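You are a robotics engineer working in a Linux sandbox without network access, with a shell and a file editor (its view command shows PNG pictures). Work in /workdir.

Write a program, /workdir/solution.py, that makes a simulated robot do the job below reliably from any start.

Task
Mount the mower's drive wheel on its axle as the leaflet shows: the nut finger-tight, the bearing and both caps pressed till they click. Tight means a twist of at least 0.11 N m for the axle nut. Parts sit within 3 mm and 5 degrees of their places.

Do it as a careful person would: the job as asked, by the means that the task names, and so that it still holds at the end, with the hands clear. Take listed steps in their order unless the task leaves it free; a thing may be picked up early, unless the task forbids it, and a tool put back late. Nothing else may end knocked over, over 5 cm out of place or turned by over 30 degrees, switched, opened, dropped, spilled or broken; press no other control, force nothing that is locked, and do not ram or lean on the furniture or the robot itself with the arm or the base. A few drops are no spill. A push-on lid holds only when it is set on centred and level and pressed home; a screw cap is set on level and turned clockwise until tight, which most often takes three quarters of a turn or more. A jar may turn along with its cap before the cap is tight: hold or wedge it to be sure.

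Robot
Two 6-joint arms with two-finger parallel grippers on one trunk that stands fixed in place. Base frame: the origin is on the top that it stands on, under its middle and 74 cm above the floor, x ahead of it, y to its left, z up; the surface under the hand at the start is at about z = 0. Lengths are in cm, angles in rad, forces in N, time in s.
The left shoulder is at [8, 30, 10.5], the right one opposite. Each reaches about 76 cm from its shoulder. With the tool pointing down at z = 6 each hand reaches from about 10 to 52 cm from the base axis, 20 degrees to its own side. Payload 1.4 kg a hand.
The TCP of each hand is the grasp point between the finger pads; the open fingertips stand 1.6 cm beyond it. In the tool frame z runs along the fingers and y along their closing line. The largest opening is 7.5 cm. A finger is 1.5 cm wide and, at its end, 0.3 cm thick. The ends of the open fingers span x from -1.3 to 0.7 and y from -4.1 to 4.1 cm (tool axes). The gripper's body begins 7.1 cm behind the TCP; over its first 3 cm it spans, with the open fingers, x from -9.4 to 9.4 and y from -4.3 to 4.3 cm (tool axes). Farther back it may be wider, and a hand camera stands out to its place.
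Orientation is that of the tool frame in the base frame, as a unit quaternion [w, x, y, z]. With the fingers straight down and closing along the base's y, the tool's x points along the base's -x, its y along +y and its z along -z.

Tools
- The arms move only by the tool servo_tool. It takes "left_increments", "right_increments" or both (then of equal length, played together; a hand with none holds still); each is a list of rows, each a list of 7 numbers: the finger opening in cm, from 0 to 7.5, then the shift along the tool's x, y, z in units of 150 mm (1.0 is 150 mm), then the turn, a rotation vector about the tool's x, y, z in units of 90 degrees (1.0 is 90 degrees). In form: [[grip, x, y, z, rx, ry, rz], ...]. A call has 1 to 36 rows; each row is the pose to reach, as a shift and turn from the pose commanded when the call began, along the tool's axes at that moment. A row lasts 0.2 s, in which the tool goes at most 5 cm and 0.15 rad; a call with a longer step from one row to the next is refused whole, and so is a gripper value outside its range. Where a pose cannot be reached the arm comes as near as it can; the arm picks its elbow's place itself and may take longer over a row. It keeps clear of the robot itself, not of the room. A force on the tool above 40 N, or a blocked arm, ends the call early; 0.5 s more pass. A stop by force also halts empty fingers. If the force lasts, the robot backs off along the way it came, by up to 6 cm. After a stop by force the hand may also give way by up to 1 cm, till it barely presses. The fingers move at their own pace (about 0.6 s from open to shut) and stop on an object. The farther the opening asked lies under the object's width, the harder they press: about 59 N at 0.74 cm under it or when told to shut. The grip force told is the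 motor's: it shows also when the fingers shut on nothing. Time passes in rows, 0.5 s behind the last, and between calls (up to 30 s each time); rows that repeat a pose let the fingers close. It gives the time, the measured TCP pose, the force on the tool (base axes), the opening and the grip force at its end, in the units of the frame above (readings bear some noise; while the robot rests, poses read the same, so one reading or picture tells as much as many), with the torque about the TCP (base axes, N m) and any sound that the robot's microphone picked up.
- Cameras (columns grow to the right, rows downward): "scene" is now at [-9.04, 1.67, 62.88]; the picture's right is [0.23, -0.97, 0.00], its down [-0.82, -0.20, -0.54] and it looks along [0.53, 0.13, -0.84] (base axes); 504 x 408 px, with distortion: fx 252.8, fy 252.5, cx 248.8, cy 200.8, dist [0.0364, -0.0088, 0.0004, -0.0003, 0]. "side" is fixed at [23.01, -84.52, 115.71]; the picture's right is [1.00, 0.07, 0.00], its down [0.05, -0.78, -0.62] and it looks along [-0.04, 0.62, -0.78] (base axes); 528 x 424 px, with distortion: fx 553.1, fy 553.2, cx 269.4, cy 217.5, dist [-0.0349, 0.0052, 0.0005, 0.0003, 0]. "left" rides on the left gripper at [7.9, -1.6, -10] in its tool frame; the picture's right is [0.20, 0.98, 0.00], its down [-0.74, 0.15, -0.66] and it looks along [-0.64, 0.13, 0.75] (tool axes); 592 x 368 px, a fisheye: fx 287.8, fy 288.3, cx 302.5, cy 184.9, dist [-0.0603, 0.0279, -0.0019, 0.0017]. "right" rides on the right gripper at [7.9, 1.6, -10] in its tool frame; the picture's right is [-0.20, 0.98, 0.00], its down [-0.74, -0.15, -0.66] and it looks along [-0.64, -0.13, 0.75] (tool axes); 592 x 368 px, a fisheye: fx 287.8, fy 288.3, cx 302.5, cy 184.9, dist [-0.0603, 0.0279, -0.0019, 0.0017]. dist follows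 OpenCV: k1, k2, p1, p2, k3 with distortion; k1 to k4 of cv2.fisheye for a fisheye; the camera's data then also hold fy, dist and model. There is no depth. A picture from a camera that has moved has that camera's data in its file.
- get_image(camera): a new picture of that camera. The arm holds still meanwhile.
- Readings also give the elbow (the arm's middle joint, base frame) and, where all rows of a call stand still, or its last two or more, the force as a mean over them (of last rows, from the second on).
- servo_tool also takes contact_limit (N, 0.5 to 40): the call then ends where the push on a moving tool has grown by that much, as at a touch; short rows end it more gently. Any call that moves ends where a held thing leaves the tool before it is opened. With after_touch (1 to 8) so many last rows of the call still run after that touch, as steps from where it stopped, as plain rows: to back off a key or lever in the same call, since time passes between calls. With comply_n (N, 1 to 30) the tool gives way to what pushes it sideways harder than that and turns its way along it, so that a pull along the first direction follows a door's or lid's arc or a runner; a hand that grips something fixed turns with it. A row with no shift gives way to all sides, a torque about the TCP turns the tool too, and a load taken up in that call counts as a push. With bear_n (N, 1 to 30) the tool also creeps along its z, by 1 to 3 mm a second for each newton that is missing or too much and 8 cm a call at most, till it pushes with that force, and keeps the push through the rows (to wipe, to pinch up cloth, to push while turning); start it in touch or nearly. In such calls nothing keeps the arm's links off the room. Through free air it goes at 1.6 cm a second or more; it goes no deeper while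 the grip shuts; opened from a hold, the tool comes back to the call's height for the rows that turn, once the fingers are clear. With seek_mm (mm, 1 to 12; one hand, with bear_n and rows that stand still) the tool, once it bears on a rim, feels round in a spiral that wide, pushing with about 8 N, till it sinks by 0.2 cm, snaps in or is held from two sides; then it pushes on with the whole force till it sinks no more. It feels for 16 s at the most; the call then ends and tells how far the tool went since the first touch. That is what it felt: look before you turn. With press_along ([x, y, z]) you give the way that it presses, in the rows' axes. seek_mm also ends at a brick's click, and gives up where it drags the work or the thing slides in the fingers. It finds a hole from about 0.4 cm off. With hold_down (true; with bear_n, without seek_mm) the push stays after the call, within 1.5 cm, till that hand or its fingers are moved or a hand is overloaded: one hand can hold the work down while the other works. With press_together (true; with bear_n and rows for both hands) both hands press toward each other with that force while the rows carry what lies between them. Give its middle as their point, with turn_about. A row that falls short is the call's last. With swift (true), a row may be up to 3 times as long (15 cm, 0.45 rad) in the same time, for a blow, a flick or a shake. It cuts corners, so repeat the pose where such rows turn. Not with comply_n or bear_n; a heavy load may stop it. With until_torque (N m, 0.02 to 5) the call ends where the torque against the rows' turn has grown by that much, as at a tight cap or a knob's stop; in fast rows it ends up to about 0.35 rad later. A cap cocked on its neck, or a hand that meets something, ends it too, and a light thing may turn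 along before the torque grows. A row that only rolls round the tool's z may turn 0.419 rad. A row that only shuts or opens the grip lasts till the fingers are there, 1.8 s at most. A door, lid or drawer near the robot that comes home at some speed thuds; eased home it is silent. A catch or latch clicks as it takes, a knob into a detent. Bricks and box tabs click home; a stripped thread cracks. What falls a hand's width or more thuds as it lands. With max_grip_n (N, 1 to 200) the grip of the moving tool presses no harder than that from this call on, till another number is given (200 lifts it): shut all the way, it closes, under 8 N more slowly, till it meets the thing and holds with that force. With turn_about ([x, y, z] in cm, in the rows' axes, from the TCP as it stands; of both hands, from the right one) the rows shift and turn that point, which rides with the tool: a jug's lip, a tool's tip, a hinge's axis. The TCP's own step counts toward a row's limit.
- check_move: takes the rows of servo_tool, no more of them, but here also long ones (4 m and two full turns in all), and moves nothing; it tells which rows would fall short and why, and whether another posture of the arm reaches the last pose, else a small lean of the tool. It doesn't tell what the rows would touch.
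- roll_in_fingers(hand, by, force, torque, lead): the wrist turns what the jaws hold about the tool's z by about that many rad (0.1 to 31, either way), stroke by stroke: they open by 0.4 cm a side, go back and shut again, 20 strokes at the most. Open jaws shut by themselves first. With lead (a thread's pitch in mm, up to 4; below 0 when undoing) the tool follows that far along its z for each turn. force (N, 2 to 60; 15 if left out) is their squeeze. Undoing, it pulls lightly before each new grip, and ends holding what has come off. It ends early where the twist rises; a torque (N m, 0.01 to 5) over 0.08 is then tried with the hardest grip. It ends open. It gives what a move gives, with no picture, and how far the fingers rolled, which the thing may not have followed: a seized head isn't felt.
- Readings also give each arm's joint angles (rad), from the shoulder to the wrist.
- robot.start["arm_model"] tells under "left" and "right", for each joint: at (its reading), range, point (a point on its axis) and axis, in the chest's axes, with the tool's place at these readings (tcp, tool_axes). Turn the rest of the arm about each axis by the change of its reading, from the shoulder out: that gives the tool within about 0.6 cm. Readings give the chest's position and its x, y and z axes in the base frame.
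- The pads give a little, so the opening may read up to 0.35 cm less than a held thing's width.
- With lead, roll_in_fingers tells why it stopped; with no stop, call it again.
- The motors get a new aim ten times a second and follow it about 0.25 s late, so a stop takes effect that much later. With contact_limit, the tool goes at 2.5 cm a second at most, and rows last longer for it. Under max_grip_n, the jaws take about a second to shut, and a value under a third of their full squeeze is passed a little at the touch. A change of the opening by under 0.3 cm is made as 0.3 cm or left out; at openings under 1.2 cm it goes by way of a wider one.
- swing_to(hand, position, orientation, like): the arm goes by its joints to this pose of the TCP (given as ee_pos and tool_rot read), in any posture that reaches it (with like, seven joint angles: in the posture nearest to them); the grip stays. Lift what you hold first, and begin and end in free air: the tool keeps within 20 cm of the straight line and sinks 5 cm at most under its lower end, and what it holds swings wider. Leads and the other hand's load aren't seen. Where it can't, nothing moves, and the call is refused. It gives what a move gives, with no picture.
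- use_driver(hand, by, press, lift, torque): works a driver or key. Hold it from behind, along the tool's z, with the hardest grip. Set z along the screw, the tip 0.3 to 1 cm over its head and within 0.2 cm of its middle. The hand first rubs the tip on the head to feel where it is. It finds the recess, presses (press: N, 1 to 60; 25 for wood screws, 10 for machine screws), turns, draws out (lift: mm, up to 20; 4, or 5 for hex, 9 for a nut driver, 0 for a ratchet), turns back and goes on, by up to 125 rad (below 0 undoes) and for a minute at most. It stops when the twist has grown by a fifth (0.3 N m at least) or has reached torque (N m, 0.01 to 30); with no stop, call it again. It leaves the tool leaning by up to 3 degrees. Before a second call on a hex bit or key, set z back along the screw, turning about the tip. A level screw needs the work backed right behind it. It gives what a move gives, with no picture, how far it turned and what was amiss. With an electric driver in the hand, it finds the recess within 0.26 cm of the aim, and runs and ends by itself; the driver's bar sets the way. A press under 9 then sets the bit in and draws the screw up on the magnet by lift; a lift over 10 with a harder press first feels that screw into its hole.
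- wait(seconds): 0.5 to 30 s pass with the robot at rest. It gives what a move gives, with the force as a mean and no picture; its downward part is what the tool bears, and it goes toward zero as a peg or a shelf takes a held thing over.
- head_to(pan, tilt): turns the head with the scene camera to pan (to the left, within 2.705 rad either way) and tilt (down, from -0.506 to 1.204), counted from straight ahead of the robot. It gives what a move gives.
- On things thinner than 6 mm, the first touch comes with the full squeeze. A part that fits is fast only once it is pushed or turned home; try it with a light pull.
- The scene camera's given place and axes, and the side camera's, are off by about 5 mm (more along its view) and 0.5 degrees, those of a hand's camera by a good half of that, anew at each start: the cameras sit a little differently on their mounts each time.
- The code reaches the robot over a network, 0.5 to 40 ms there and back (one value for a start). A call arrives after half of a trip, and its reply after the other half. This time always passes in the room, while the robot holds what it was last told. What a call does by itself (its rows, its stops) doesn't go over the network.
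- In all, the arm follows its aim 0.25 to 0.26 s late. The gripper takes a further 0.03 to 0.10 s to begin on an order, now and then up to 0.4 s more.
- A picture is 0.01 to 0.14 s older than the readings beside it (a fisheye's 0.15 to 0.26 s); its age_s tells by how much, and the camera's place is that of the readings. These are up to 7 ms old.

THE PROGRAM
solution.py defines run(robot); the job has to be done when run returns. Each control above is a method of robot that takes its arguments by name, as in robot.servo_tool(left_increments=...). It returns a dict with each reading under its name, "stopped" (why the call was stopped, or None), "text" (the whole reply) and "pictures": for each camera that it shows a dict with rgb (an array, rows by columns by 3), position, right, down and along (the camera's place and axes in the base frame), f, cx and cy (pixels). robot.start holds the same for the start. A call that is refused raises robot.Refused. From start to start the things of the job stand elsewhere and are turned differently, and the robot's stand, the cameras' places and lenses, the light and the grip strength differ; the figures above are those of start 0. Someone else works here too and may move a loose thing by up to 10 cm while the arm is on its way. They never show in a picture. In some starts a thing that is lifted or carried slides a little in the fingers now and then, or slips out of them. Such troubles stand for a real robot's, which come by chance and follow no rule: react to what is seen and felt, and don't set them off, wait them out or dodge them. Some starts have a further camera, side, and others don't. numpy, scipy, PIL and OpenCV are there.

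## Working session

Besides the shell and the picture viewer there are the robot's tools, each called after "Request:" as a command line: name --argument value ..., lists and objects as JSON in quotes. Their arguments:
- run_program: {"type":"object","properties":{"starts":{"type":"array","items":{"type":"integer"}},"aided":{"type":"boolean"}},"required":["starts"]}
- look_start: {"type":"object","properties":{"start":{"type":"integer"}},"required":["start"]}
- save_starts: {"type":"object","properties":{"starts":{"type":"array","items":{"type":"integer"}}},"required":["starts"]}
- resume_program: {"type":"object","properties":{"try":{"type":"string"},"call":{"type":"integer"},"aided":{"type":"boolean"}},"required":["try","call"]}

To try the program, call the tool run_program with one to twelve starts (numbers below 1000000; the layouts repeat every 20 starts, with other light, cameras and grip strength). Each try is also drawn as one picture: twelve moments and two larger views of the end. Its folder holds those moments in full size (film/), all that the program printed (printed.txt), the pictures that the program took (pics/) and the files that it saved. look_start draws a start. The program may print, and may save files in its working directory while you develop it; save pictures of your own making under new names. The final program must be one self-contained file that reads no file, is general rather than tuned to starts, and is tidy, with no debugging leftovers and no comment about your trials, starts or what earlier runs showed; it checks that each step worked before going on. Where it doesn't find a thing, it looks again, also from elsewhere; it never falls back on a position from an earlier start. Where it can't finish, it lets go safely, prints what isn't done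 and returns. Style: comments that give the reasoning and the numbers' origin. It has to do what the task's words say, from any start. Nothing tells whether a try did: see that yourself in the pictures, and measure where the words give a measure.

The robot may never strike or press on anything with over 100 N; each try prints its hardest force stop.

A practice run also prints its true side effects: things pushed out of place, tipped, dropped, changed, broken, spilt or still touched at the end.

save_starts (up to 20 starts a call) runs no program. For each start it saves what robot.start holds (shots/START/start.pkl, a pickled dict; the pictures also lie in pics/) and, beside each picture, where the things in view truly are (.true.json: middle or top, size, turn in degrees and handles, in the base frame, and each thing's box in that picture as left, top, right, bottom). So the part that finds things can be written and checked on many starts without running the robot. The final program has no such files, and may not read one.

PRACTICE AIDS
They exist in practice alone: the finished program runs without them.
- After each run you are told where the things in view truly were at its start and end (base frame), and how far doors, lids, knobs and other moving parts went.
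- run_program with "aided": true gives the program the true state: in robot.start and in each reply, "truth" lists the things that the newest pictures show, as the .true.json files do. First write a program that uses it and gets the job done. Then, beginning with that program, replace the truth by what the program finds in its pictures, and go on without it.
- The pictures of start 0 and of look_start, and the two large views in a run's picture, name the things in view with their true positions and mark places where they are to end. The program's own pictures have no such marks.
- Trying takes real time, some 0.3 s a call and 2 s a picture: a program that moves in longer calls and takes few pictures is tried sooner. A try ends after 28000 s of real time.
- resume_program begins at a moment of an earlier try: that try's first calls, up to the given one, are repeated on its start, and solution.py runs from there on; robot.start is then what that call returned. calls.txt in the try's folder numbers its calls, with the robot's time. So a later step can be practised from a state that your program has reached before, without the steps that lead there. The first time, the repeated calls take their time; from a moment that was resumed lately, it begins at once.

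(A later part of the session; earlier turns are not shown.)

```bash
cd /workdir && ls && wc -l src/*.py && cat build.py && cat src/c_arm.py
```

```text
build.py
dev
pics
runs
shots
solution.py
src
start0
   266 src/a_geometry.py
   157 src/b_things.py
   304 src/c_arm.py
   102 src/d_room.py
   224 src/e_finding.py
   355 src/f_bench.py
   531 src/g_job.py
  1939 total
import glob,sys,re
src=''.join(open(f).read() for f in sorted(glob.glob('/workdir/src/[a-z]_*.py')))
open('/workdir/dev/core.py','w').write(src)
if 'final' in sys.argv:
    out=''.join(l for l in src.splitlines(True) if not l.rstrip().endswith('# DBG'))
    open('/workdir/solution.py','w').write(out)


# ---------------------------------------------------------------- an arm

DOWN = frame(turn=(0, np.pi, 0))     # fingers down, the hand camera on the robot's side
JOINTS = [0, 1, 3, 4, 5, 6]          # the third of the seven readings is no joint
ROW_UNITS = np.array([15.] * 3 + [np.pi / 2] * 3)
MOUNTS = {'left': frame((7.84, -1.635, -10.09), (-.5987, -.487, 1.3041)),
          'right': frame((7.84, 1.635, -10.09), (-.5139, -.632, 1.6901))}
GAINS = np.array([8000.] * 3 + [1000.] * 3)      # N cm for each rad that a joint trails its command
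# How the real arm differs from its readings, as its camera measures it: six joint offsets, the sag of
# shoulder and wrist, the place (as the head camera has it) and tilt of its foot, the camera's seat on its mount.
ERROR_MEAN = np.r_[[0.] * 6, rad([.44, .78]), [0.] * 3, rad([0, -.9, 0]), [0.] * 6]
ERROR_SPREAD = np.r_[[rad(2.5)] * 6, rad([.2, .25]), 1.5, 1., .15, rad([.3, .3, .01]), .25, .2, .33, [rad(.3)] * 3]
SAG, FOOT, MOUNT = slice(6, 8), slice(8, 14), slice(14, 20)
# What that model leaves unexplained in one picture.
VIEW_SPREAD = np.r_[[.04] * 3, [rad(.12)] * 3]


class Place:
    """Where a thing rests: x, y, yaw, and a z that takes up the arm's error there. `spread` is the trust in the first guess."""

    def __init__(self, x, y, yaw=0., z=0., spread=(1., 1., .2, .15)):
        self.guess, self.spread = np.array([x, y, yaw, z], float), np.array(spread)
        self.at = self.guess.copy()

    @property
    def pose(self):
        return flat(*self.at)


class Arm:
    """Moves by true poses: what the camera has seen corrects what the motors read."""

    def __init__(self, job, side, start):
        self.job, self.side = job, side
        model, chest = start['arm_model'][side], np.array(start['chest position'])
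        self.rest, self.range = np.array(model['at'])[JOINTS], np.array(model['range'])[JOINTS]
        self.range[2, 0] = .35                       # the elbow is straight at 0.24, where the arm cannot be steered
        self.points, self.axes = np.array(model['point'])[JOINTS] + chest, np.array(model['axis'])[JOINTS]
        self.axes /= norm(self.axes, axis=1, keepdims=True)
        self.screws = np.zeros((6, 4, 4))
        self.screws[:, :3, :3] = np.cross(np.eye(3), self.axes[:, None])
        self.screws[:, :3, 3] = np.cross(self.points, self.axes)
        self.tool = frame(chest + model['tcp'], Rotation.from_matrix(np.transpose(model['tool_axes'])).as_rotvec())
        self.foot = self.points[0, :2]
        self.error, self.views = ERROR_MEAN.copy(), []
        self.grip = 7.5
        self.load, self.hold = None, None            # the part in the fingers and its pose in the tool frame
        self.aim = self.angles                       # joint angles of the commanded pose
        self.lag = np.zeros(6)                       # how far the command must lead for the joints to arrive

    # ---- readings

    def read(self, key):
        return self.job.reply[f'{self.side}_{key}']

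    @property
    def reading(self):
        return frame(self.read('ee_pos'), Rotation.from_quat(np.roll(self.read('tool_rot'), -1)).as_rotvec())

    @property
    def angles(self):
        """Joint angles that fit the tool's place, which is read more finely than the joints."""
        return self.inverse(self.reading, np.array(self.read('joint angles'))[JOINTS], 3)[0]

    @property
    def pose(self):
        return self.true_pose(self.angles)

    @property
    def holds(self):
        """Whether the opening fits the part in the fingers; the pads give by up to 0.35 cm. A tumbled part may be caught any way."""
        opening, more = self.read('opening'), .3 if self.load is NUT else .15       # the nut is wider across its corners
        return self.load is not None and (opening > .5 if self.load.tumbled else -.45 < opening - self.load.width < more)

    # ---- kinematics

    def links(self, q):
        a = (q - self.rest)[..., None, None]
        T = np.eye(4) + np.sin(a) * self.screws + (1 - np.cos(a)) * (self.screws @ self.screws)
        for i in range(1, 6):
            T[..., i, :, :] = T[..., i - 1, :, :] @ T[..., i, :, :]
        return T

    def forward(self, q):
        return self.links(q)[..., 5, :, :] @ self.tool

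    def slope(self, links):
        """How the tool shifts and turns with each joint."""
        axes = (links[..., :3, :3] @ self.axes[..., None])[..., 0]
        points = put(links, self.points[:, None])[..., 0, :]
        return np.concatenate([np.cross(axes, (links[..., 5:, :, :] @ self.tool)[..., :3, 3] - points), axes], -1)

    def inverse(self, T, q, rounds=20):
        """Damped Newton steps; gives the angles and by how many cm they miss the pose."""
        q = np.broadcast_to(q, T.shape[:-2] + (6,)).copy()
        for _ in range(rounds):
            links = self.links(q)
            now = links[..., 5, :, :] @ self.tool
            miss = np.concatenate([T[..., :3, 3] - now[..., :3, 3], 20 * twist(T @ inv(now))[..., 3:]], -1)
            if np.abs(miss).max(initial=0) < 1e-3:
                break
            slope = self.slope(links) * np.repeat([1, 20], 3)
            step = np.linalg.solve(slope @ slope.swapaxes(-1, -2) + .3 * np.eye(6), slope @ miss[..., None])[..., 0]
            q += step / np.maximum(1, np.abs(step).max(-1, keepdims=True) / .4)
            q[..., 2] = q[..., 2].clip(.1, 2.75)     # keep the elbow up and bent
        return q, norm(miss, axis=-1)

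    def offsets(self, q, error):
        offsets = np.broadcast_to(error[:6], q.shape).copy()
        offsets[..., [1, 3]] += error[SAG] * np.sin(np.cumsum(q[..., 1:4], -1)[..., ::2])      # by each link's slant
        return offsets

    def true_pose(self, q, error=None):
        error = self.error if error is None else error
        foot = flat(*self.foot)
        return foot @ nudge(error[FOOT]) @ inv(foot) @ self.forward(q + self.offsets(q, error))

    def reach(self, T):
        """Angles that bring the real tool to these poses, and the room (rad) left to the joints' ends."""
        foot = flat(*self.foot)
        T = foot @ inv(nudge(self.error[FOOT])) @ inv(foot) @ T
        wrist = put(T, np.array([[-4.4, 0, -16.5]]))[..., 0, :]          # where the last two axes cross
        bearing = self.bearing(wrist)
        q = np.broadcast_to([0, .6, 1.5, .9, np.pi / 2, 0], T.shape[:-2] + (6,)).copy()
        q[..., 0] = bearing * self.axes[0, 2]
        q[..., 5] = wrap(yaw_of(T @ DOWN) - bearing) * np.sign(self.axes[5, 2])
        q, miss = self.inverse(T, q)
        q = q - self.offsets(q - self.error[:6], self.error)
        room = np.minimum(q - self.range[:, 0], self.range[:, 1] - q).min(-1)
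        return q, np.where(miss < .02, room, -1.)

    def roll(self, T):
        """The last joint's angle at these poses, counterclockwise from above."""
        return self.reach(T)[0][..., 5] * np.sign(self.axes[5, 2])

    def allowed(self, corners):
        """Whether the guard that keeps the arm off the rest of the robot lets it run through these joint angles."""
        path = np.concatenate([np.linspace(a, b, 7)[1:] for a, b in zip([self.aim, *corners], corners)])
        return 'would meet' not in self.job.call('check_move', **self.rows(path))['text']

    def bodies(self, margin=0.):
        """Convex bodies that hold the arm as it stands: foot, upper arm, forearm, wrist and hand."""
        q = self.angles
        joints = put(self.links(q + self.offsets(q, self.error)), self.points[:, None])[:, 0]
        ball = np.concatenate([ring(np.cos(a), np.sin(a), 10) for a in rad([-75, -40, 0, 40, 75])])
        ends = [(joints[0] - 4 * UP, 4.8), (joints[1], 4.5), (.45 * joints[1] + .55 * joints[2], 3.4), (joints[2], 6.2),
                (joints[3], 4.), (joints[5], 4.5)]
        limbs = [np.r_[a + (r + margin) * ball, b + (s + margin) * ball] for (a, r), (b, s) in zip(ends, ends[1:])]
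        return limbs + [put(self.pose, body) for body in finger_bodies(self.grip, margin) + [PALM, WRIST]]

    def bearing(self, points):
        return np.arctan2(points[..., 1] - self.foot[1], points[..., 0] - self.foot[0])

    # ---- pictures and calibration

    def look(self):
        """A picture from the hand, placed as truly as is known, with the gripper masked out."""
        cam = Camera(self.job.call('get_image', camera=self.side)['pictures'][self.side])
        cam.angles = self.inverse(cam.pose @ inv(MOUNTS[self.side]), self.angles, 3)[0]
        cam.opening = self.read('opening')
        self.job.record(self, cam)  # DBG
        return self.placed(cam)

    def camera_pose(self, q):
        return self.true_pose(q) @ MOUNTS[self.side] @ nudge(self.error[MOUNT])

    def placed(self, cam):
        cam.tool = self.true_pose(cam.angles)
        cam.pose = self.camera_pose(cam.angles)
        cam.hidden[:] = 0
        cam.hide(put(cam.tool, body) for body in finger_bodies(cam.opening, .1) + [PALM])
        return cam

    def learn(self, cam, fit, place):
        """Keeps what a fit says about a thing's pose before the camera (place None: the fingers)."""
        u, s, vt = np.linalg.svd(fit.slope, full_matrices=False)
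        slope, miss = s[:, None] * vt, u.T @ fit.miss
        soften = inv(np.linalg.cholesky(np.eye(6) + slope @ np.diag(VIEW_SPREAD ** 2) @ slope.T))
        self.views.append((cam.angles, place, inv(fit.pose) @ cam.pose, soften @ slope, soften @ miss))
        del self.views[12:-24]                       # the first, spread-out views and the newest ones stay

    def calibrate(self):
        """The arm's errors and the things' places that best explain all its pictures."""
        angles, owners, seen, slopes, misses = zip(*self.views)
        angles, seen, slopes, misses = map(np.array, (angles, seen, slopes, misses))
        places = list(dict.fromkeys(p for p in owners if p))
        index = np.array([places.index(p) if p else 0 for p in owners])
        fingers = np.array([p is None for p in owners])[:, None, None]
        n = len(ERROR_MEAN)
        guess = np.concatenate([ERROR_MEAN] + [p.guess for p in places])
        spread = np.concatenate([ERROR_SPREAD] + [p.spread for p in places])

        def residuals(x):
            tools = self.true_pose(angles, x[:n])
            at = x[n:].reshape(-1, 4)
            things = np.where(fingers, tools, frame(at[:, [0, 1, 3]], at[:, [2]] * UP)[index])
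            off = twist(seen @ inv(tools @ MOUNTS[self.side] @ nudge(x[MOUNT])) @ things)
            return np.r_[((slopes @ off[..., None])[..., 0] + misses).ravel(), (x - guess) / spread]

        start = np.concatenate([self.error] + [p.at for p in places])
        result = least_squares(residuals, start, x_scale=spread, loss='soft_l1', f_scale=2.5, max_nfev=12)
        self.error = result.x[:n]
        for place, at in zip(places, result.x[n:].reshape(-1, 4)):
            place.at = at
        self.job.log('calibrate', self.side, np.round(norm(result.fun[:6 * len(angles)].reshape(-1, 6), axis=1), 1)[-12:], 'dq', np.round(np.degrees(self.error[:8]), 2), 'foot', np.round(self.error[8:11], 2), np.round(np.degrees(self.error[11:13]), 2), 'mount', np.round(self.error[14:17], 2), 'last', np.round(places[index[-1]].at, 3))  # DBG

    # ---- motion

    def rows(self, path):
        steps = twist(inv(self.forward(self.aim)) @ self.forward(path))
        for before, turn in zip(steps[:, 3:], steps[1:, 3:]):        # past half a circle a turn has to go on the same way round
            axis = turn / (norm(turn) + 1e-9)
            turn += 2 * np.pi * np.round((before - turn) @ axis / (2 * np.pi)) * axis
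        return {self.side + '_increments': np.c_[np.full(len(path), self.grip), steps / ROW_UNITS].tolist()}

    def send(self, path, rest=0, **options):
        """Commands a list of joint angles, one row each."""
        path = np.clip(np.r_[path, [path[-1]] * rest] if rest else path, self.range[:, 0] + .005, self.range[:, 1] - .005)
        for first in range(0, len(path), 22):        # 22 rows turn by less than half a circle
            piece = path[first:first + 22]
            reply = self.job.call('servo_tool', **self.rows(piece), **options)
            self.aim = piece[-1]
            if reply['stopped']:
                self.aim = self.angles
                raise Trouble(f"the {self.side} arm was stopped: {reply['stopped']}")
            short = reply.get(f'{self.side} hand out of reach, approached as far as the arm can', '')
            if 'would meet' in short or str(len(piece)) in re.findall(r'\d+', short.partition('(')[0]):
                # The robot would count on from a pose that it does not tell, so it is sent to where it is.
                self.aim = self.angles
                self.job.call('swing_to', hand=self.side, position=self.read('ee_pos'), orientation=self.read('tool_rot'),
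                              like=self.read('joint angles'))
                raise Trouble(f'the {self.side} arm fell short: {short}')

    def follow(self, corners, speed=3., turn=.12, rest=0, **options):
        """Runs through these joint angles at up to `speed` cm and `turn` rad a row, easing in and out."""
        corners = np.r_[[self.aim], np.reshape(corners, (-1, 6)) + self.lag]
        path = np.concatenate([np.linspace(a, b, 12, endpoint=False) for a, b in zip(corners, corners[1:])] + [corners[-1:]])
        poses = self.forward(path)
        steps = twist(inv(poses[:-1]) @ poses[1:])
        rows = np.maximum(norm(steps[:, :3], axis=1) / speed, norm(steps[:, 3:], axis=1) / turn)
        length = np.r_[0, np.cumsum(rows + 1e-9)]
        count = int(np.ceil(length[-1])) + (2 if length[-1] > 1 else 0)
        pace = np.minimum(1, np.minimum(np.arange(count) + 1, count - np.arange(count)) * .4)
        when = np.cumsum(pace) / pace.sum() * length[-1]
        self.send(np.stack([np.interp(when, length, column) for column in path.T], 1), rest, **options)

    def line(self, goal, speed=1.5, rest=0, **options):
        """A straight move of the tool."""
        start = self.wanted
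        way = twist(inv(start) @ goal)
        count = 1 + int(norm(way[:3]) + 10 * norm(way[3:]))
        q, room = self.reach(start @ nudge(np.linspace(0, way, count + 1)[1:]))
        if room.min() < -.03:
            raise Trouble(f'the {self.side} arm cannot reach {goal[:3, 3].round(1)}')
        self.follow(q, speed, rest=rest, **options)

    def settle(self, goal, tolerance, tries=5):
        """Comes to rest exactly at a pose.

        Friction leaves each joint up to 0.015 rad short, so the command is led on by what is
        still missing, until the tool is within `tolerance` sideways."""
        q = self.reach(goal)[0]
        self.line(goal, .7, rest=1)
        for _ in range(tries):
            miss = twist(inv(self.pose) @ goal)
            if norm((goal[:3, :3] @ miss[:3]) * [1, 1, .6]) < tolerance and norm(miss[3:]) < rad(1):
                break
            self.steer(q, .8)
            self.follow([q], rest=1)
        self.job.log('  settled', _, np.round(twist(inv(self.pose) @ goal) * [1, 1, 1, 57.3, 57.3, 57.3], 2), 'lag', np.round(self.lag * 1e3, 1))  # DBG
        if norm((self.pose - goal)[:3, 3]) > 4.5 * tolerance:
            raise Trouble(f'something keeps the {self.side} hand from {goal[:3, 3].round(1)}')

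    def steer(self, q, share):
        self.lag = self.lag + (share * (q - self.angles)).clip(-.025, .025)

    def bear(self, force):
        """Presses straight down on what the tool touches.

        The wrist is far softer than the shoulder, so a command that merely lies lower would also
        tip the tool and push it sideways. Here each joint is led by its own share of the torque."""
        q = self.angles
        self.lag = -force * self.slope(self.links(q))[:, 2] / GAINS
        self.follow([q], .6, rest=2)

    @property
    def wanted(self):
        """The pose that the arm was last sent to."""
        return self.true_pose(self.aim - self.lag)

    def lift(self, rise):
        """Up from where the tool really is. Where a joint ends before that, the arm is drawn in as well, or rises less."""
        pose, self.lag = self.pose, np.zeros(6)
        ways = UP - np.outer([0, .3, .6, 1, 2], flat(0, 0, self.bearing(pose[:3, 3]))[:3, 0])
        goals = frame(rise * np.r_[ways, ways / 2, ways / 4]) @ pose
        reached = self.reach(goals)[1] > -.02
        if reached.any():
            self.line(goals[reached.argmax()], 1., rest=2)

    def fingers(self, opening, **options):
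        self.grip = float(np.clip(opening, 0, 7.5))
        self.send(np.array([self.aim] * 3), **options)
```

```bash
cd /workdir && cat src/d_room.py
```

```text
# ---------------------------------------------------------------- room to move

CELL = .25
MAP_CORNER, MAP_SHAPE = np.array([-30., -95.]), (480, 760)


def cells(points):
    i, j = np.moveaxis(((points[..., :2] - MAP_CORNER) / CELL).round().astype(int), -1, 0)
    return i.clip(0, MAP_SHAPE[0] - 1), j.clip(0, MAP_SHAPE[1] - 1)


def relief(bodies):
    """The height map of convex bodies."""
    heights = np.zeros(MAP_SHAPE, np.float32)
    for points in sorted(bodies, key=lambda points: points[:, 2].max()):
        outline = cv2.convexHull(np.transpose(cells(points)[::-1]).astype(np.int32))
        cv2.fillConvexPoly(heights, outline, float(points[:, 2].max()))
    return heights


def swollen(heights, margin):
    """The same things, wider and higher by a margin; the bare bench stays as it is."""
    size = 2 * int(round(margin / CELL)) + 1
    wide = cv2.dilate(heights, cv2.getStructuringElement(cv2.MORPH_ELLIPSE, (size, size)))
    return np.where(wide > 0, wide + margin, 0)


def overlap(heights, poses, points):
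    """How deep (cm) the points reach into the height map, for each pose."""
    P = put(poses, points)
    return (heights[cells(P)] - P[..., 2]).max(-1).clip(0, 8)


def hand_points(opening, load=None, hold=None):
    bodies = finger_bodies(opening) + [PALM, WRIST]
    if load:
        bodies += [put(hold, ring(r * share, z0, 6 + int(4 * r))) for r, z0, _ in load.shape for share in (.5, .75, 1)]
    return np.concatenate(bodies)


def grasp_pose(tips, yaw, lean=0.):
    """The tool in a part's frame: fingertips astride its axis at this height, tipped about the closing line."""
    yaw, lean = np.broadcast_arrays(yaw, lean)
    tips = frame(np.multiply.outer(tips + .65 * np.abs(np.sin(lean)), UP), np.multiply.outer(yaw, UP))
    return tips @ frame(turn=np.multiply.outer(lean, [0, -1, 0])) @ DOWN @ frame(-TIP * UP)


def leaned(T, bearing, lean):
    """The tool tipped so that its fingers point away from the arm's foot."""
    axis = np.stack([np.sin(bearing), -np.cos(bearing), 0 * bearing], -1)
    T = np.broadcast_to(T, np.shape(lean) + (4, 4))
    return frame(T[..., :3, 3], axis * np.asarray(lean)[..., None]) @ frame(-T[..., :3, 3]) @ T


def routes(arm, goal, heights):
    """Joint angles that lead to a pose (up, drawn in, round, out and down); first the routes that best keep clear."""
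    first, last = arm.aim - arm.lag, arm.reach(goal)[0]
    levels, radii, leans = np.meshgrid([0, 8, 12, 15.5, 19, 24], [99, 42, 34, 27, 21, 17], rad([0, 8, 16, 25, 40, 55]), indexing='ij')
    vias = []
    for end in (arm.true_pose(first), goal):
        way = end[:2, 3] - arm.foot
        shift = np.concatenate([np.minimum(radii / norm(way) - 1, 0)[..., None] * way, (levels - end[2, 3]).clip(0)[..., None]], -1)
        q, room = arm.reach(leaned(frame(shift) @ end, arm.bearing(end[:3, 3]), leans))
        least = (room > .03).argmax(-1)[..., None]               # the least lean that reaches it
        vias.append(np.take_along_axis(q, least[..., None], -2)[(room > .03).any(-1), 0])
    points = hand_points(arm.grip, arm.load, arm.hold)
    maps = [(swollen(heights, margin), weight) for margin, weight in ((.25, 60), (1.5, 8), (3., .7))]

    def cost(a, b, count):
        poses = arm.true_pose(np.linspace(*np.broadcast_arrays(a, b), count))
        length = norm(np.diff(poses[..., :3, 3], axis=0), axis=-1).sum(0) + 4 * norm(a - b, axis=-1)
        low = (1.5 - put(poses, points)[..., 2].min(-1)).clip(0)
        return length * (1 + (20 * low + sum(w * overlap(m, poses, points) for m, w in maps)).mean(0))

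    out, back = cost(first, vias[0], 10), cost(vias[1], last, 10)
    ways = [(cost(first, last, 40), [last])]
    for i in np.argsort(out)[:14]:
        across = out[i] + cost(vias[0][i], vias[1], 20) + back
        ways.append((across.min(), [vias[0][i], vias[1][across.argmin()], last]))
    yield from (route for _, route in sorted(ways, key=lambda way: way[0]))


def accessible(arm, tool, heights, rise=5.):
    """Whether the robot's guard lets the tool come down to a pose from this far over it, directly or by one of the routes."""
    over, there = arm.reach(raised(tool, np.array([rise, -.3])))[0]
    return any(arm.allowed([*route, there]) for route in chain([[over]], islice(routes(arm, raised(tool, rise), heights), 2)))


def travel(arm, goal, heights):
    """To a pose in free air, if possible by a route that the guard lets pass."""
    if arm.reach(goal)[1] < 0:
        raise Trouble(f'the {arm.side} arm cannot reach {goal[:3, 3].round(1)}')
    best = list(islice(routes(arm, goal, heights), 6))
    route = next(filter(arm.allowed, best), best[0])
    arm.job.log('  travel', arm.side, [r is route for r in best].index(True), [np.round(arm.true_pose(q)[:3, 3], 1).tolist() for q in route])  # DBG
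    arm.lag = np.zeros(6)
    arm.follow(route, 2.5 if arm.load else 3.5, rest=2)
    if norm((arm.pose - goal)[:3, 3]) > 4:
        arm.aim = arm.angles
        raise Trouble(f'the {arm.side} arm fell short of {goal[:3, 3].round(1)}')
```

```bash
cd /workdir && cat src/g_job.py
```

```text
# ---------------------------------------------------------------- the job

ATTEMPTS = 9                         # for each part
BLOCKED = 400                        # the price (see strain) of a grip that reaches 2 cm into the mapped things
PITCH, NUT_TURNS = .15, 6            # the nut runs free for six turns, then stops hard
TIGHT = .33                          # N m as read: three times what is asked, as up to 0.1 of it is the wrist's friction


def cheapest(options, price):
    return options[np.unravel_index(price.argmin(), price.shape)]


def ranked(options, price, count=30):
    """The cheapest few that can be done at all, as (price, option)."""
    order = zip(*np.unravel_index(np.argsort(price, axis=None)[:count], price.shape))
    return [(price[i], options[i]) for i in order if np.isfinite(price[i])]


def strain(arm, poses, rises, heights, points):
    """A price for working at these tool poses and the given heights above them: joints near their ends, little room."""
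    q, room = arm.reach(np.stack([raised(poses, rise) for rise in rises]))
    price = np.where(room.min(0) > .02, 1 / (room.min(0).clip(0) + .05) + 1.5 * np.abs(q[0, ..., 5]), np.inf)
    can = np.isfinite(price)
    for margin, weight in ((0, 100), (.25, 100), (1., 12), (2.5, 1.5)):
        price[can] += weight * overlap(swollen(heights, margin), poses[can], points)
    return price


class Job(Bench):
    def __init__(self, robot):
        super().__init__(robot)
        self.nut_turns = NUT_TURNS       # those still to go
        self.ready = False               # whether the held part is gripped so that it can be mounted
        self.failed = []                 # tool poses of grips that did not work
        self.tries = 0                   # how often the present part has been set on
        self.done = set()

    def seat_strain(self, part, tools):
        return strain(self.main, tools, (0, AXLE_TOP + 1 - part.seat), self.heights(self.main, part), hand_points(part.opening - 1))

    # ---- fetching a part

    def grasps(self, arm, part, ahead=False):
        """The ways to grip a part (by lean and by turn) with the price of picking it up so."""
        leans = rad([0, 8, 16, 24, 32, 40, 48, -12, -24])[:, None]
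        yaws = np.pi / 2 + np.arange(0, 2 * np.pi - .01, np.pi / 3 if part is NUT else np.pi / 12)      # the nut by its flats
        grasps = part.slant @ grasp_pose(part.tips, yaws, leans)
        points = np.r_[hand_points(part.opening), np.linspace(TIP * UP, MOUNTS[arm.side][:3, 3], 12)]      # with the line of sight
        tools = self.places[part].pose @ grasps
        price = strain(arm, tools, (0, part.height - part.tips + 3), self.heights(arm, part, ahead), points)
        for tool in self.failed:
            price += 40 * (norm(twist(inv(tool) @ tools) * np.repeat([1, 5], 3), axis=-1) < 2.5)
        if part.tumbled:                 # gripped across its axis; from a tilt of 35 degrees each part drops upright
            price += 2.5 * (np.degrees(part.tilts(inv(grasps)).min(-1)) - 35).clip(0)
            price += 200 * (np.abs(grasps[..., :3, 1] @ part.lie[:3, 2]) - .15).clip(0)
        if part is SHIELD:               # its side hole is to show, not to lie behind the fingers or in their shadow
            price += 10 * ramp(np.abs(wrap(yaws)), rad(100), rad(60))
        return grasps, price + np.degrees(np.abs(leans)) / 3

    def leeway(self, part, at):
        """How much more room than the hand needs will be left at a place once shield and wheel overhang the board."""
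        needs = {SHIELD: 0, WHEEL: SHIELD.radius, GEAR: SHIELD.radius + 3, PINION_CAP: SHIELD.radius + 3}
        return norm(at - self.base.at[:2], axis=-1) - part.radius - needs.get(part.upright, WHEEL.radius + 5)

    def spare_places(self, arm, part):
        """Free patches of bench where the main arm can work with its fingers straight down, with their prices."""
        spots = lattice(42, 3)[:, :2] + self.main.foot
        distance = norm(spots - self.main.foot, axis=1)
        free = np.uint8(self.heights(arm, part) == 0) & cv2.dilate(np.uint8(self.bare), np.ones((3, 3))).repeat(2, 0).repeat(2, 1)
        room = CELL * cv2.distanceTransform(free, cv2.DIST_L2, 5)[cells(spots)] - part.radius
        good = (distance > 19) & (distance < 41) & (spots[:, 0] > 6 + part.radius) & (room > 1.2) & (self.leeway(part, spots) > 1)
        price = np.abs(distance - 27) / 2 + 1.5 * (6 - room).clip(0) + norm(spots - self.base.at[:2], axis=1) / 5
        if arm is self.main:             # the middle of the bench is kept free for handing over
            price += 5 * (np.abs(spots[:, 1]) < 14)
        else:
            good &= norm(spots - arm.foot, axis=1) < 48
        best = np.flatnonzero(good)[np.argsort(price[good])[:40]]
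        return frame(np.c_[spots, 0 * distance][best]), price[best]

    def options(self, part, arms, direct):
        """Ways to take a part, the best first: (price, grasp, arm, whether the grasp is fit for mounting).

        `direct` demands such a grasp or rules it out (None: as it suits)."""
        later = []
        if self.main in arms and direct is not False:
            grasps, price = self.grasps(self.main, part)
            placing = self.seat_strain(part, self.seat(part) @ grasps)
            placing -= np.nan_to_num(placing[:3].min(), posinf=0)
            # Only the shield must go on at one turn; the nut is turned with the fingers straight down.
            price = price + (placing if part is SHIELD else placing.min(1, keepdims=True))
            price[1 if part is NUT else 3:] = np.inf
            for option in ranked(grasps, price):
                if option[0] < 25:
                    yield *option, self.main, True
                else:
                    later.append((*option, self.main, True))
        for arm in [] if direct else arms:
            grasps, price = self.grasps(arm, part)
            spots, comfort = self.spare_places(arm, part)
            putting = strain(arm, spots[:, None, None] @ grasps[:, ::2], (0, 3), self.heights(arm, part), hand_points(part.opening))
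            price = price + (putting.min(2) + comfort[:, None]).min(0, initial=np.inf)[:, None]
            later += [(*option, arm, False) for option in ranked(grasps, price)]
        yield from sorted(later, key=lambda option: option[0])

    def choose(self, part, arms, direct):
        for price, grasp, arm, ready in self.options(part, [arm for arm in arms if arm.views], direct):
            # An upright part may itself be on the map still. For a fallen one each vain look allows 0.5 cm more.
            if part is not part.upright and price > BLOCKED * (1 + len(self.misses[part.upright]) / 4):
                break
            self.use(arm)
            if accessible(arm, self.places[part].pose @ grasp, self.heights(arm)):
                self.log('choose', part.name, round(price), arm.side, ready, 'lean', round(np.degrees(np.arccos(-grasp[2, 2].clip(-1, 1)))))  # DBG
                return arm, grasp, ready
        self.give_up(part, 'lies out of reach')

    def take(self, part, direct=None):
        """Picks a part up with the hand that suits."""
        self.retrieve(part, direct)
        if self.main.load:
            return
        arm, grasp, _ = self.choose(part, self.arms, direct)
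        arm.grip = part.opening
        rises = part.clearance + 2.3 + np.arange(7)
        views = raised(self.places[part].pose @ grasp, rises)
        price = strain(arm, views, [0], self.heights(arm, part), hand_points(arm.grip)) + 15 * rises
        travel(arm, cheapest(views, price), self.heights(arm))
        if not self.sight(arm, arm.look(), part):
            cam = self.look_down(arm, self.places[part].at, 15)          # from there the fingers hide nothing of it
            if not (cam and self.sight(arm, cam, part)):
                self.give_up(part, 'is not to be made out where it was seen')
        _, grasp, self.ready = self.choose(part, [arm], direct)
        self.pick(arm, part, grasp)

    def retrieve(self, part, direct):
        """Finds a part. One that has fallen is looked at from three sides, and laid on the bench until it stands upright there."""
        for _ in range(5):               # from upside down it may take two turns
            if part not in self.dropped:
                return self.find(part)
            if part in self.places:
                self.dropped[part] = self.places.pop(part).pose[:3, 3]
            self.places = {known: place for known, place in self.places.items() if known is known.upright}
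            at = self.dropped[part]
            arm = min((arm for arm in self.arms if arm.views), key=lambda arm: norm(at[:2] - arm.foot))
            if WHEEL in self.places and norm(self.places[WHEEL].at[:2] - at[:2]) < WHEEL.radius + 5:
                if cam := self.look_down(arm, self.places[WHEEL].at, 15):        # it may lie in the wheel, where room is tight
                    self.sight(arm, cam, WHEEL)
            cams = [cam for yaw in rad([70, -70, 0]) if (cam := self.look_down(arm, at, 12 if part in TUMBLING else 15, yaw))]
            fits = cams and self.make_out_near(cams, part, at)
            if not fits:                 # it has rolled off, so its colour has to tell where
                self.misses[part].append(at[:2])
                for cam in cams:
                    self.search(cam)
                self.find(part)
                continue
            for cam, fit in zip(cams, fits): self.show(cam, f'lying {part.name} {fit.merit:.0f}', fit)  # DBG
            pose = max(fits, key=lambda fit: fit.merit).pose
            self.dropped[part] = pose[:3, 3]
            if pose[2, 2] > np.cos(rad(30 if part in TUMBLING else 4)) and pose[2, 3] < .8:
                self.places[part] = Place(*pose[:2, 3])
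                del self.dropped[part]
                return
            # The wheel finds little room on the bench, so it goes straight to the axle if it can.
            self.right(arm, cams, Fallen(part, pose), direct if part is WHEEL else False)
            if self.ready:
                return
        raise Trouble(f'the {part.name} does not stand upright yet')

    def right(self, arm, cams, fallen, direct):
        """Picks a fallen part up and, unless it can be mounted so, lays it down as near to upright as one grip allows."""
        self.places[fallen] = fallen.rests
        for cam in cams:
            self.refine(arm, arm.placed(cam), fallen)
        arm, grasp, self.ready = self.choose(fallen, self.arms, direct)
        self.pick(arm, fallen, grasp)
        if not self.ready:
            self.put_down(arm)

    def fetch(self, part):
        """Gets a part into the main hand, if need be by way of a spare place."""
        self.take(part)
        if not self.ready:
            self.put_down(self.busy)
            self.use(self.main)
            self.take(part, True)

    def make_room(self, part):
        """Lays a part farther off if it would be shut in where it lies."""
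        if self.busy and self.busy.load:
            self.put_down(self.busy)
        self.retrieve(part, False)
        now, then = (min(self.grasps(arm, part, ahead)[1].min() for arm in self.arms) for ahead in (False, True))
        if self.leeway(part, self.places[part].at[:2]) < 0 or then > now + 15:
            self.take(part, False)
            self.put_down(self.busy)

    def pick(self, arm, part, grasp):
        place, arm.grip = self.places[part], part.opening
        self.failed.append(place.pose @ grasp)
        travel(arm, raised(place.pose @ grasp, part.clearance + 1), self.heights(arm))
        arm.settle(raised(place.pose @ grasp, part.clearance), .2, 2)
        self.refine(arm, arm.look(), part)
        arm.settle(place.pose @ grasp, .1)
        arm.fingers(0, max_grip_n=200)
        arm.load, arm.hold = part, inv(arm.pose) @ self.places.pop(part).pose
        self.see_load(arm, arm.look(), .2)
        self.failed.clear()
        for seen in self.sightings.values():
            seen[:] = [s for s in seen if norm(s[1] - place.at[:2]) > part.radius + 1]
        self.sightings[part.upright].clear()
        self.bare |= norm(GRID[..., :2] - place.at[:2], axis=-1) < part.radius + 1
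        arm.lift(3)
        self.see_load(arm, arm.look())
        if part is not part.upright:
            arm.load, arm.hold = part.righted(arm.hold)

    def let_go(self, arm, rise):
        arm.fingers(arm.read('opening') + 1.3, max_grip_n=200)
        arm.load = None
        arm.lift(rise)

    def put_down(self, arm):
        """Lays the held part on a spare place."""
        part, heights = arm.load, self.heights(arm)
        spots, price = self.spare_places(arm, part)
        targets = spun(spots[:, None], rad(np.arange(0, 360, 20)))
        room = np.maximum(heights, self.heights(arm, part, True))        # it is to be within reach later, too
        drag = flat(-(1.2 + part.radius) * part.tumbled, 0)
        ends = np.stack([targets, targets @ drag]) @ inv(arm.hold)
        price = price[:, None] + strain(arm, ends, (0, 3), room, hand_points(part.opening)).max(0)
        if part is SHIELD:               # turned about as it will be mounted
            price += 2 * np.abs(wrap(yaw_of(targets) - self.base.at[2]))
        target = next((T for _, T in ranked(targets, price) if accessible(arm, T @ inv(arm.hold), heights)), None)
        if target is None:
            raise Trouble(f'there is no room to put the {part.name} down')
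        travel(arm, raised(target @ inv(arm.hold), 2.5), heights)
        self.see_load(arm, arm.look())
        self.lower(arm, target, [1.3, .6], True)
        if part.tumbled:                 # let go on its edge, it would fall back; drawn along in a loose grip, it rolls upright
            self.lower(arm, target, [.2])
            arm.fingers(0, max_grip_n=3)
            self.lower(arm, target, [-.6])
            self.lower(arm, target @ drag, [-.8])
        else:
            self.lower(arm, target, [-.3])
        pose = arm.pose @ arm.hold
        self.places[part.upright] = Place(*pose[:2, 3], yaw_of(pose))
        self.sightings[part.upright].append((1., pose[:2, 3]))           # so that it is not taken for another part
        self.let_go(arm, part.height - part.tips + 2.5)

    # ---- setting a part on

    def lower(self, arm, seat, heights, steer=False):
        """Takes the held part down through these heights over a seat; gives the height that it got to."""
        for height in heights:
            goal = seat @ frame(height * UP) @ inv(arm.hold)
            arm.line(goal, .5, rest=1)
            self.log(f'  lower {height:.2f} at', np.round(twist(inv(seat) @ arm.pose @ arm.hold) * [1, 1, 1, 57.3, 57.3, 57.3], 2), 'F', arm.read('force'))  # DBG
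            if self.height(arm, seat) > height + 1:      # it has met something; each cm more would add 15 N
                break
            if steer:
                arm.steer(arm.reach(goal)[0], .6)
        return self.height(arm, seat)

    def height(self, arm, seat):
        return (inv(seat) @ arm.pose @ arm.hold)[2, 3]

    def hover(self, part):
        """Brings the held part over its seat, just clear of where it enters; gives that seat as the hand sees it."""
        arm, turn = self.main, 0.
        if part is not SHIELD:
            turns = rad(np.arange(0, 360, 10))
            tools = spun(self.seat(part), turns) @ inv(arm.hold)
            price = self.seat_strain(part, tools)
            if part is NUT:              # with the wrist wound back for a long first stroke
                price -= 4 * arm.roll(tools).clip(None, 1.8)
            turn = cheapest(turns, price)
        over = max(part.entry + 2.2, AXLE_TOP + 1 - part.seat if part in (WHEEL, HUB_CAP) else 0)
        travel(arm, raised(spun(self.seat(part), turn), over) @ inv(arm.hold), self.heights(arm))
        # Going down in short steps keeps the joints' friction one-sided, so that it can be steered out.
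        for gaps in ([1.7, 1.25, .9], [.6, .35]):
            cam = arm.look()
            self.see_load(arm, cam)
            self.see_assembly(cam)
            seat = spun(self.seat(part), turn)
            self.lower(arm, seat, part.entry + np.array(gaps), True)
        return seat

    def slide_on(self, seat, entry, step):
        """Takes the held part past the height where it enters; gives the seat as it then proved to be.

        The wrist is too soft to drag a part that sits on the rim, so it is lifted and tried a step aside."""
        arm = self.main
        for i, aside in enumerate(seat @ frame(np.r_[[0 * UP], ring(step, 0, 6)[[0, 3, 1, 4, 2, 5]]])):
            if i:
                self.lower(arm, aside, entry + np.array([.8, .55, .3]), True)
            if self.lower(arm, aside, [entry - .1, max(entry - 1.1, -.5)]) < entry - .5:
                return aside
        raise Trouble(f'the {arm.load.name} does not slide on')

    def wiggle(self, seat, aim, enough):
        """Lowers the held part; while it stays over `enough`, it is turned to and fro for hole or teeth to match."""
        arm = self.main
        for turn in rad([0, 3, 8, 8]):
            if turn:
                poses = spun(raised(seat, max(aim, self.height(arm, seat) - 1.2)), turn * np.array([1, 0, -1, 0]))
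                arm.follow(arm.reach(poses @ inv(arm.hold))[0], .2, .02, rest=1)
                self.log(f'  wiggle {turn:.2f} at', np.round(twist(inv(seat) @ arm.pose @ arm.hold) * [1, 1, 1, 57.3, 57.3, 57.3], 2), 'F', arm.read('force'))  # DBG
            height = self.lower(arm, seat, np.arange(aim, max(self.height(arm, seat) - .5, aim + .1), 1.3)[::-1])
            if height < enough:
                return
        raise Trouble(f'the {arm.load.name} stops {height:.1f} cm over its seat')

    def press(self):
        """Presses ever harder (the fits take 5 to 25 N) and tells whether it clicked."""
        arm = self.main
        for force in (10, 16, 22, 28, 34):
            if self.clicked:
                break
            arm.bear(force)
            self.log('  press', force, np.round(twist(arm.pose), 2), 'F', arm.read('force'), arm.read('torque'), 'clicks', int(self.clicked))  # DBG
        arm.bear(1)
        return self.clicked

    def set_on(self, part):
        """Puts the held part on its seat and lets go; the caps are pressed home in the same grip."""
        self.clicked &= part not in PUSH_FITS
        arm, seat = self.main, self.hover(part)
        if part.entry > .5 and part is not NUT:
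            seat = self.slide_on(seat, part.entry, .33)
        else:                            # these enter too little to tell it by their height
            self.lower(arm, seat, part.entry + np.array([0, -.4, -.9]))
        if part is NUT:
            return self.start_nut(seat)
        if part in (SHIELD, WHEEL):      # under the thread their holes have only 0.05 cm of play
            seat = self.slide_on(seat, part.entry - THREAD, .17)
        if part is SHIELD:               # its side hole has to pass over the shaft
            shaft = SHAFT_TOP - part.seat
            self.lower(arm, seat, shaft + np.array([1.5, .5, .2]), True)
            self.wiggle(seat, shaft - 1.1, shaft - .5)
        # The bearing is let go 0.6 cm early, where the fingertips meet the hub; it drops the rest.
        rest = .6 if part is BEARING else 0
        self.wiggle(seat, rest - .6, rest + .5)
        if part in (PINION_CAP, HUB_CAP) and not self.press() and self.tries < 3:
            raise Trouble(f'the {part.name} does not click')
        self.let_go(arm, max(AXLE_TOP - part.seat, part.height) - part.tips - rest + 1.5)

    def inspect(self, part):
        """Looks at the assembly from over the axle; gives the part's pose if it is on its seat, else None."""
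        arm = self.main
        self.dropped.setdefault(part, self.seat(part)[:3, 3])
        cam = self.look_down(arm, self.base.at, 13.5)
        if cam is None:
            raise Trouble('there is no room for the hand over the axle')
        self.mounted.add(part)
        self.see_assembly(cam, part)
        pose = self.seat(part)
        if part in (BEARING, NUT):       # these may still stand up to 1 cm high
            pose = scan(arm.placed(cam), pose, part.edges(cam.eye(pose)), np.outer(np.arange(0, 1.1, .04), UP))[1]
        fit = locate(arm.placed(cam), part, pose, .25, np.arange(0, part.repeat + .01, rad(5)) if part is not SHIELD else [0], give=.1)
        self.show(cam, 'seated ' + part.name, fit)  # DBG
        self.log('  seated', np.round(twist(inv(self.seat(part)) @ fit.pose) * [1, 1, 1, 57.3, 57.3, 57.3], 2))  # DBG
        if fit.share > SEATED:
            del self.dropped[part]
            return fit.pose
        self.mounted.remove(part)

    def press_top(self, part):
        """Presses a seated part home with the fingertips, which for the bearing stand astride the axle."""
        arm, seat = self.main, self.seat(part)
        grasps = grasp_pose(part.height, rad(np.arange(0, 360, 10)))
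        arm.hold = inv(cheapest(grasps, self.seat_strain(part, seat @ grasps)))
        arm.grip = 1.9 if part is BEARING else 0.
        travel(arm, raised(seat, 3) @ inv(arm.hold), self.heights(arm))
        self.lower(arm, seat, [2.3, 1.8, 1.3, .9], True)
        self.lower(arm, seat, [.3, -.6])
        clicked = self.press()
        arm.lift(3)
        if not clicked:
            raise Trouble(f'the {part.name} does not click')

    # ---- the nut

    def stroke(self, nut, start, end, pace=.12, **options):
        """Turns the hand about the nut's axis, clockwise from above for growing angles."""
        arm = self.main
        q, room = arm.reach(spun(nut, -np.linspace(start, end, 13)) @ inv(arm.hold))
        if room.min() < 0:
            raise Trouble('the wrist cannot turn so far')
        arm.follow(q, turn=pace, rest=1, **options)
        self.log(f'  stroke {np.degrees(start):.0f} {np.degrees(end):.0f}', np.round(twist(inv(nut) @ arm.pose @ arm.hold) * [1, 1, 1, 57.3, 57.3, 57.3], 2), arm.read('force'), arm.read('torque'), arm.read('opening'), 'j5', np.round(arm.angles[5], 2), np.round((arm.aim - arm.angles)[5] * 1e3))  # DBG

    def start_nut(self, seat):
        """Gives the nut half a turn under a light push, and lets go once a light pull shows that it has caught."""
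        arm = self.main
        nut = raised(seat, self.height(arm, seat))
        self.stroke(raised(nut, -.5), 0, np.pi)
        nut = spun(nut, -np.pi)
        if self.lower(arm, nut, [1.2]) > .45:
            raise Trouble('the axle nut has not caught its thread')
        self.lower(arm, nut, [0])
        self.let_go(arm, 2.5)
        self.nut_turns = NUT_TURNS - .5

    def tighten(self, seen):
        """Runs the nut down in strokes of a third of a turn, then draws it up by its torque."""
        arm, sweep, angle = self.main, rad(120), 0.
        arm.hold = inv(grasp_pose(NUT.tips, np.pi / 2))
        flats = spun(self.seat(NUT), yaw_of(inv(self.seat(NUT)) @ seen) + rad(np.arange(0, 360, 60)))
        seat = cheapest(flats, np.abs(arm.roll(flats @ inv(arm.hold)) - sweep / 2))
        nut = raised(seat, PITCH * max(self.nut_turns, 0))
        arm.grip = 3.3
        travel(arm, raised(nut, 2.5) @ inv(arm.hold), self.heights(arm))
        self.lower(arm, nut, [1.5, .7, 0], True)
        for _ in range(5 * NUT_TURNS):
            arm.fingers(0)
            if abs(arm.read('opening') - NUT.width) > .4:
                raise Trouble('the axle nut is not between the fingers')
            try:                         # the arm halts 0.25 s late, so the last turns go slowly
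                self.stroke(raised(nut, -.15), angle, sweep, .12 if self.nut_turns > 1.9 else .03, until_torque=.15)
            except Trouble:
                if self.draw_up():
                    return self.let_go(arm, 3)
                angle = min(-yaw_of(inv(nut) @ arm.pose @ arm.hold), sweep)
                continue
            self.nut_turns, angle = self.nut_turns - 1 / 3, 0.
            nut = raised(seat, PITCH * max(self.nut_turns, 0))
            arm.fingers(3.3)
            self.stroke(nut, sweep, 0)
            arm.steer(arm.reach(nut @ inv(arm.hold))[0], .4)
        raise Trouble('the axle nut does not come tight')

    def draw_up(self):
        """Turns the gripped nut on in small steps, each worth 0.1 N m on a tight nut; tells whether it got tight."""
        arm = self.main
        here, arm.lag = arm.pose, np.zeros(6)
        for angle in np.arange(2, 16) * .012:
            arm.follow([arm.reach(spun(here, angle))[0]], rest=3)
            self.log('  draw', round(angle, 3), arm.read('torque'), arm.read('opening'), np.round((arm.aim - arm.angles)[5] * 1e3))  # DBG
            if arm.read('torque')[2] > TIGHT and abs(arm.read('opening') - NUT.width) < .4:
                arm.follow([arm.angles], rest=1)
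                return True
        return False

    # ---- the steps in their order

    def recover(self):
        """Gets the working hand free after a mishap, keeping a part only if it is well gripped."""
        arm = self.busy
        if arm is None:
            return
        arm.follow([arm.angles - arm.lag], rest=1)
        if not arm.holds:
            if arm.load:
                self.dropped[arm.load.upright] = (arm.pose @ arm.hold)[:3, 3]
            arm.load = None
            arm.fingers(max(arm.read('opening') + 1.3, 3))
        self.ready &= arm.load in PARTS
        pose = arm.pose
        lowest = (pose @ arm.hold)[2, 3] if arm.load else pose[2, 3] - TIP
        at_axle = self.base and norm(pose[:2, 3] - self.base.at[:2]) < 7
        arm.lift(np.clip((AXLE_TOP + 1 if at_axle or not arm.load else 4) - lowest, .5, 8))

    def persist(self, step, *arguments):
        """Repeats a step until it works. Each attempt begins from how things stand after the last."""
        self.tries = 0
        for attempt in range(ATTEMPTS):
            try:
                if attempt:
                    self.recover()
                return step(*arguments)
            except Trouble as trouble:
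                print('Trouble:', trouble)
                self.log('TROUBLE', *[part.name for part in arguments], trouble)  # DBG
        raise Trouble(f'{ATTEMPTS} attempts at one step have failed')

    def mount(self, part):
        """One step of the leaflet."""
        if self.busy and self.busy.load and not self.ready:
            self.put_down(self.busy)
        may_be_on = (self.tries or part in self.mounted) and not self.main.load and part not in self.places
        pose = self.inspect(part) if may_be_on else None
        if pose is None:
            if not self.main.load:
                self.fetch(part)
            if part is WHEEL and not self.clicked:       # a wheel that falls on the shield can lever the pinion cap loose
                self.done.discard(PINION_CAP)
                self.put_down(self.main)
                self.persist(self.mount, PINION_CAP)
                self.fetch(part)
            self.tries += 1
            self.ready = self.tries % 2 == 1             # after two tries in one grip it is gripped anew
            self.set_on(part)
            pose = self.inspect(part)
        if pose is None:
            raise Trouble(f'the {part.name} is not on its seat')
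        if part is NUT:
            self.tighten(pose)
        elif part in PUSH_FITS and not self.clicked:
            self.press_top(part)
        self.done.add(part)

    def withdraw(self):
        """Leaves the hands empty and clear of the work."""
        self.recover()
        if self.busy and self.busy.load:
            self.put_down(self.busy)
        if self.busy:
            self.park(self.busy)


def run(robot):
    job = Job(robot)
    try:
        job.persist(job.survey)
        job.save('surveyed')  # DBG
        for part in (WHEEL, GEAR, PINION_CAP, BEARING, NUT, HUB_CAP):        # the wheel is tall enough to be in a hand's way
            job.persist(job.make_room, part)
        for part in PARTS:
            job.save('before_' + part.name.replace(' ', '_'))  # DBG
            job.persist(job.mount, part)
    except Exception as trouble:         # whatever it is, the hands are still to let go and get clear
        print('Stopped:', trouble)
        job.log(__import__('traceback').format_exc())  # DBG
    try:
        job.persist(job.withdraw)
    except Trouble as trouble:
        print('The hands could not be put away:', trouble)
    left = [part.name for part in PARTS if part not in job.done]
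    print('Not mounted: ' + ', '.join(left) if left else 'The drive wheel is mounted.')
```

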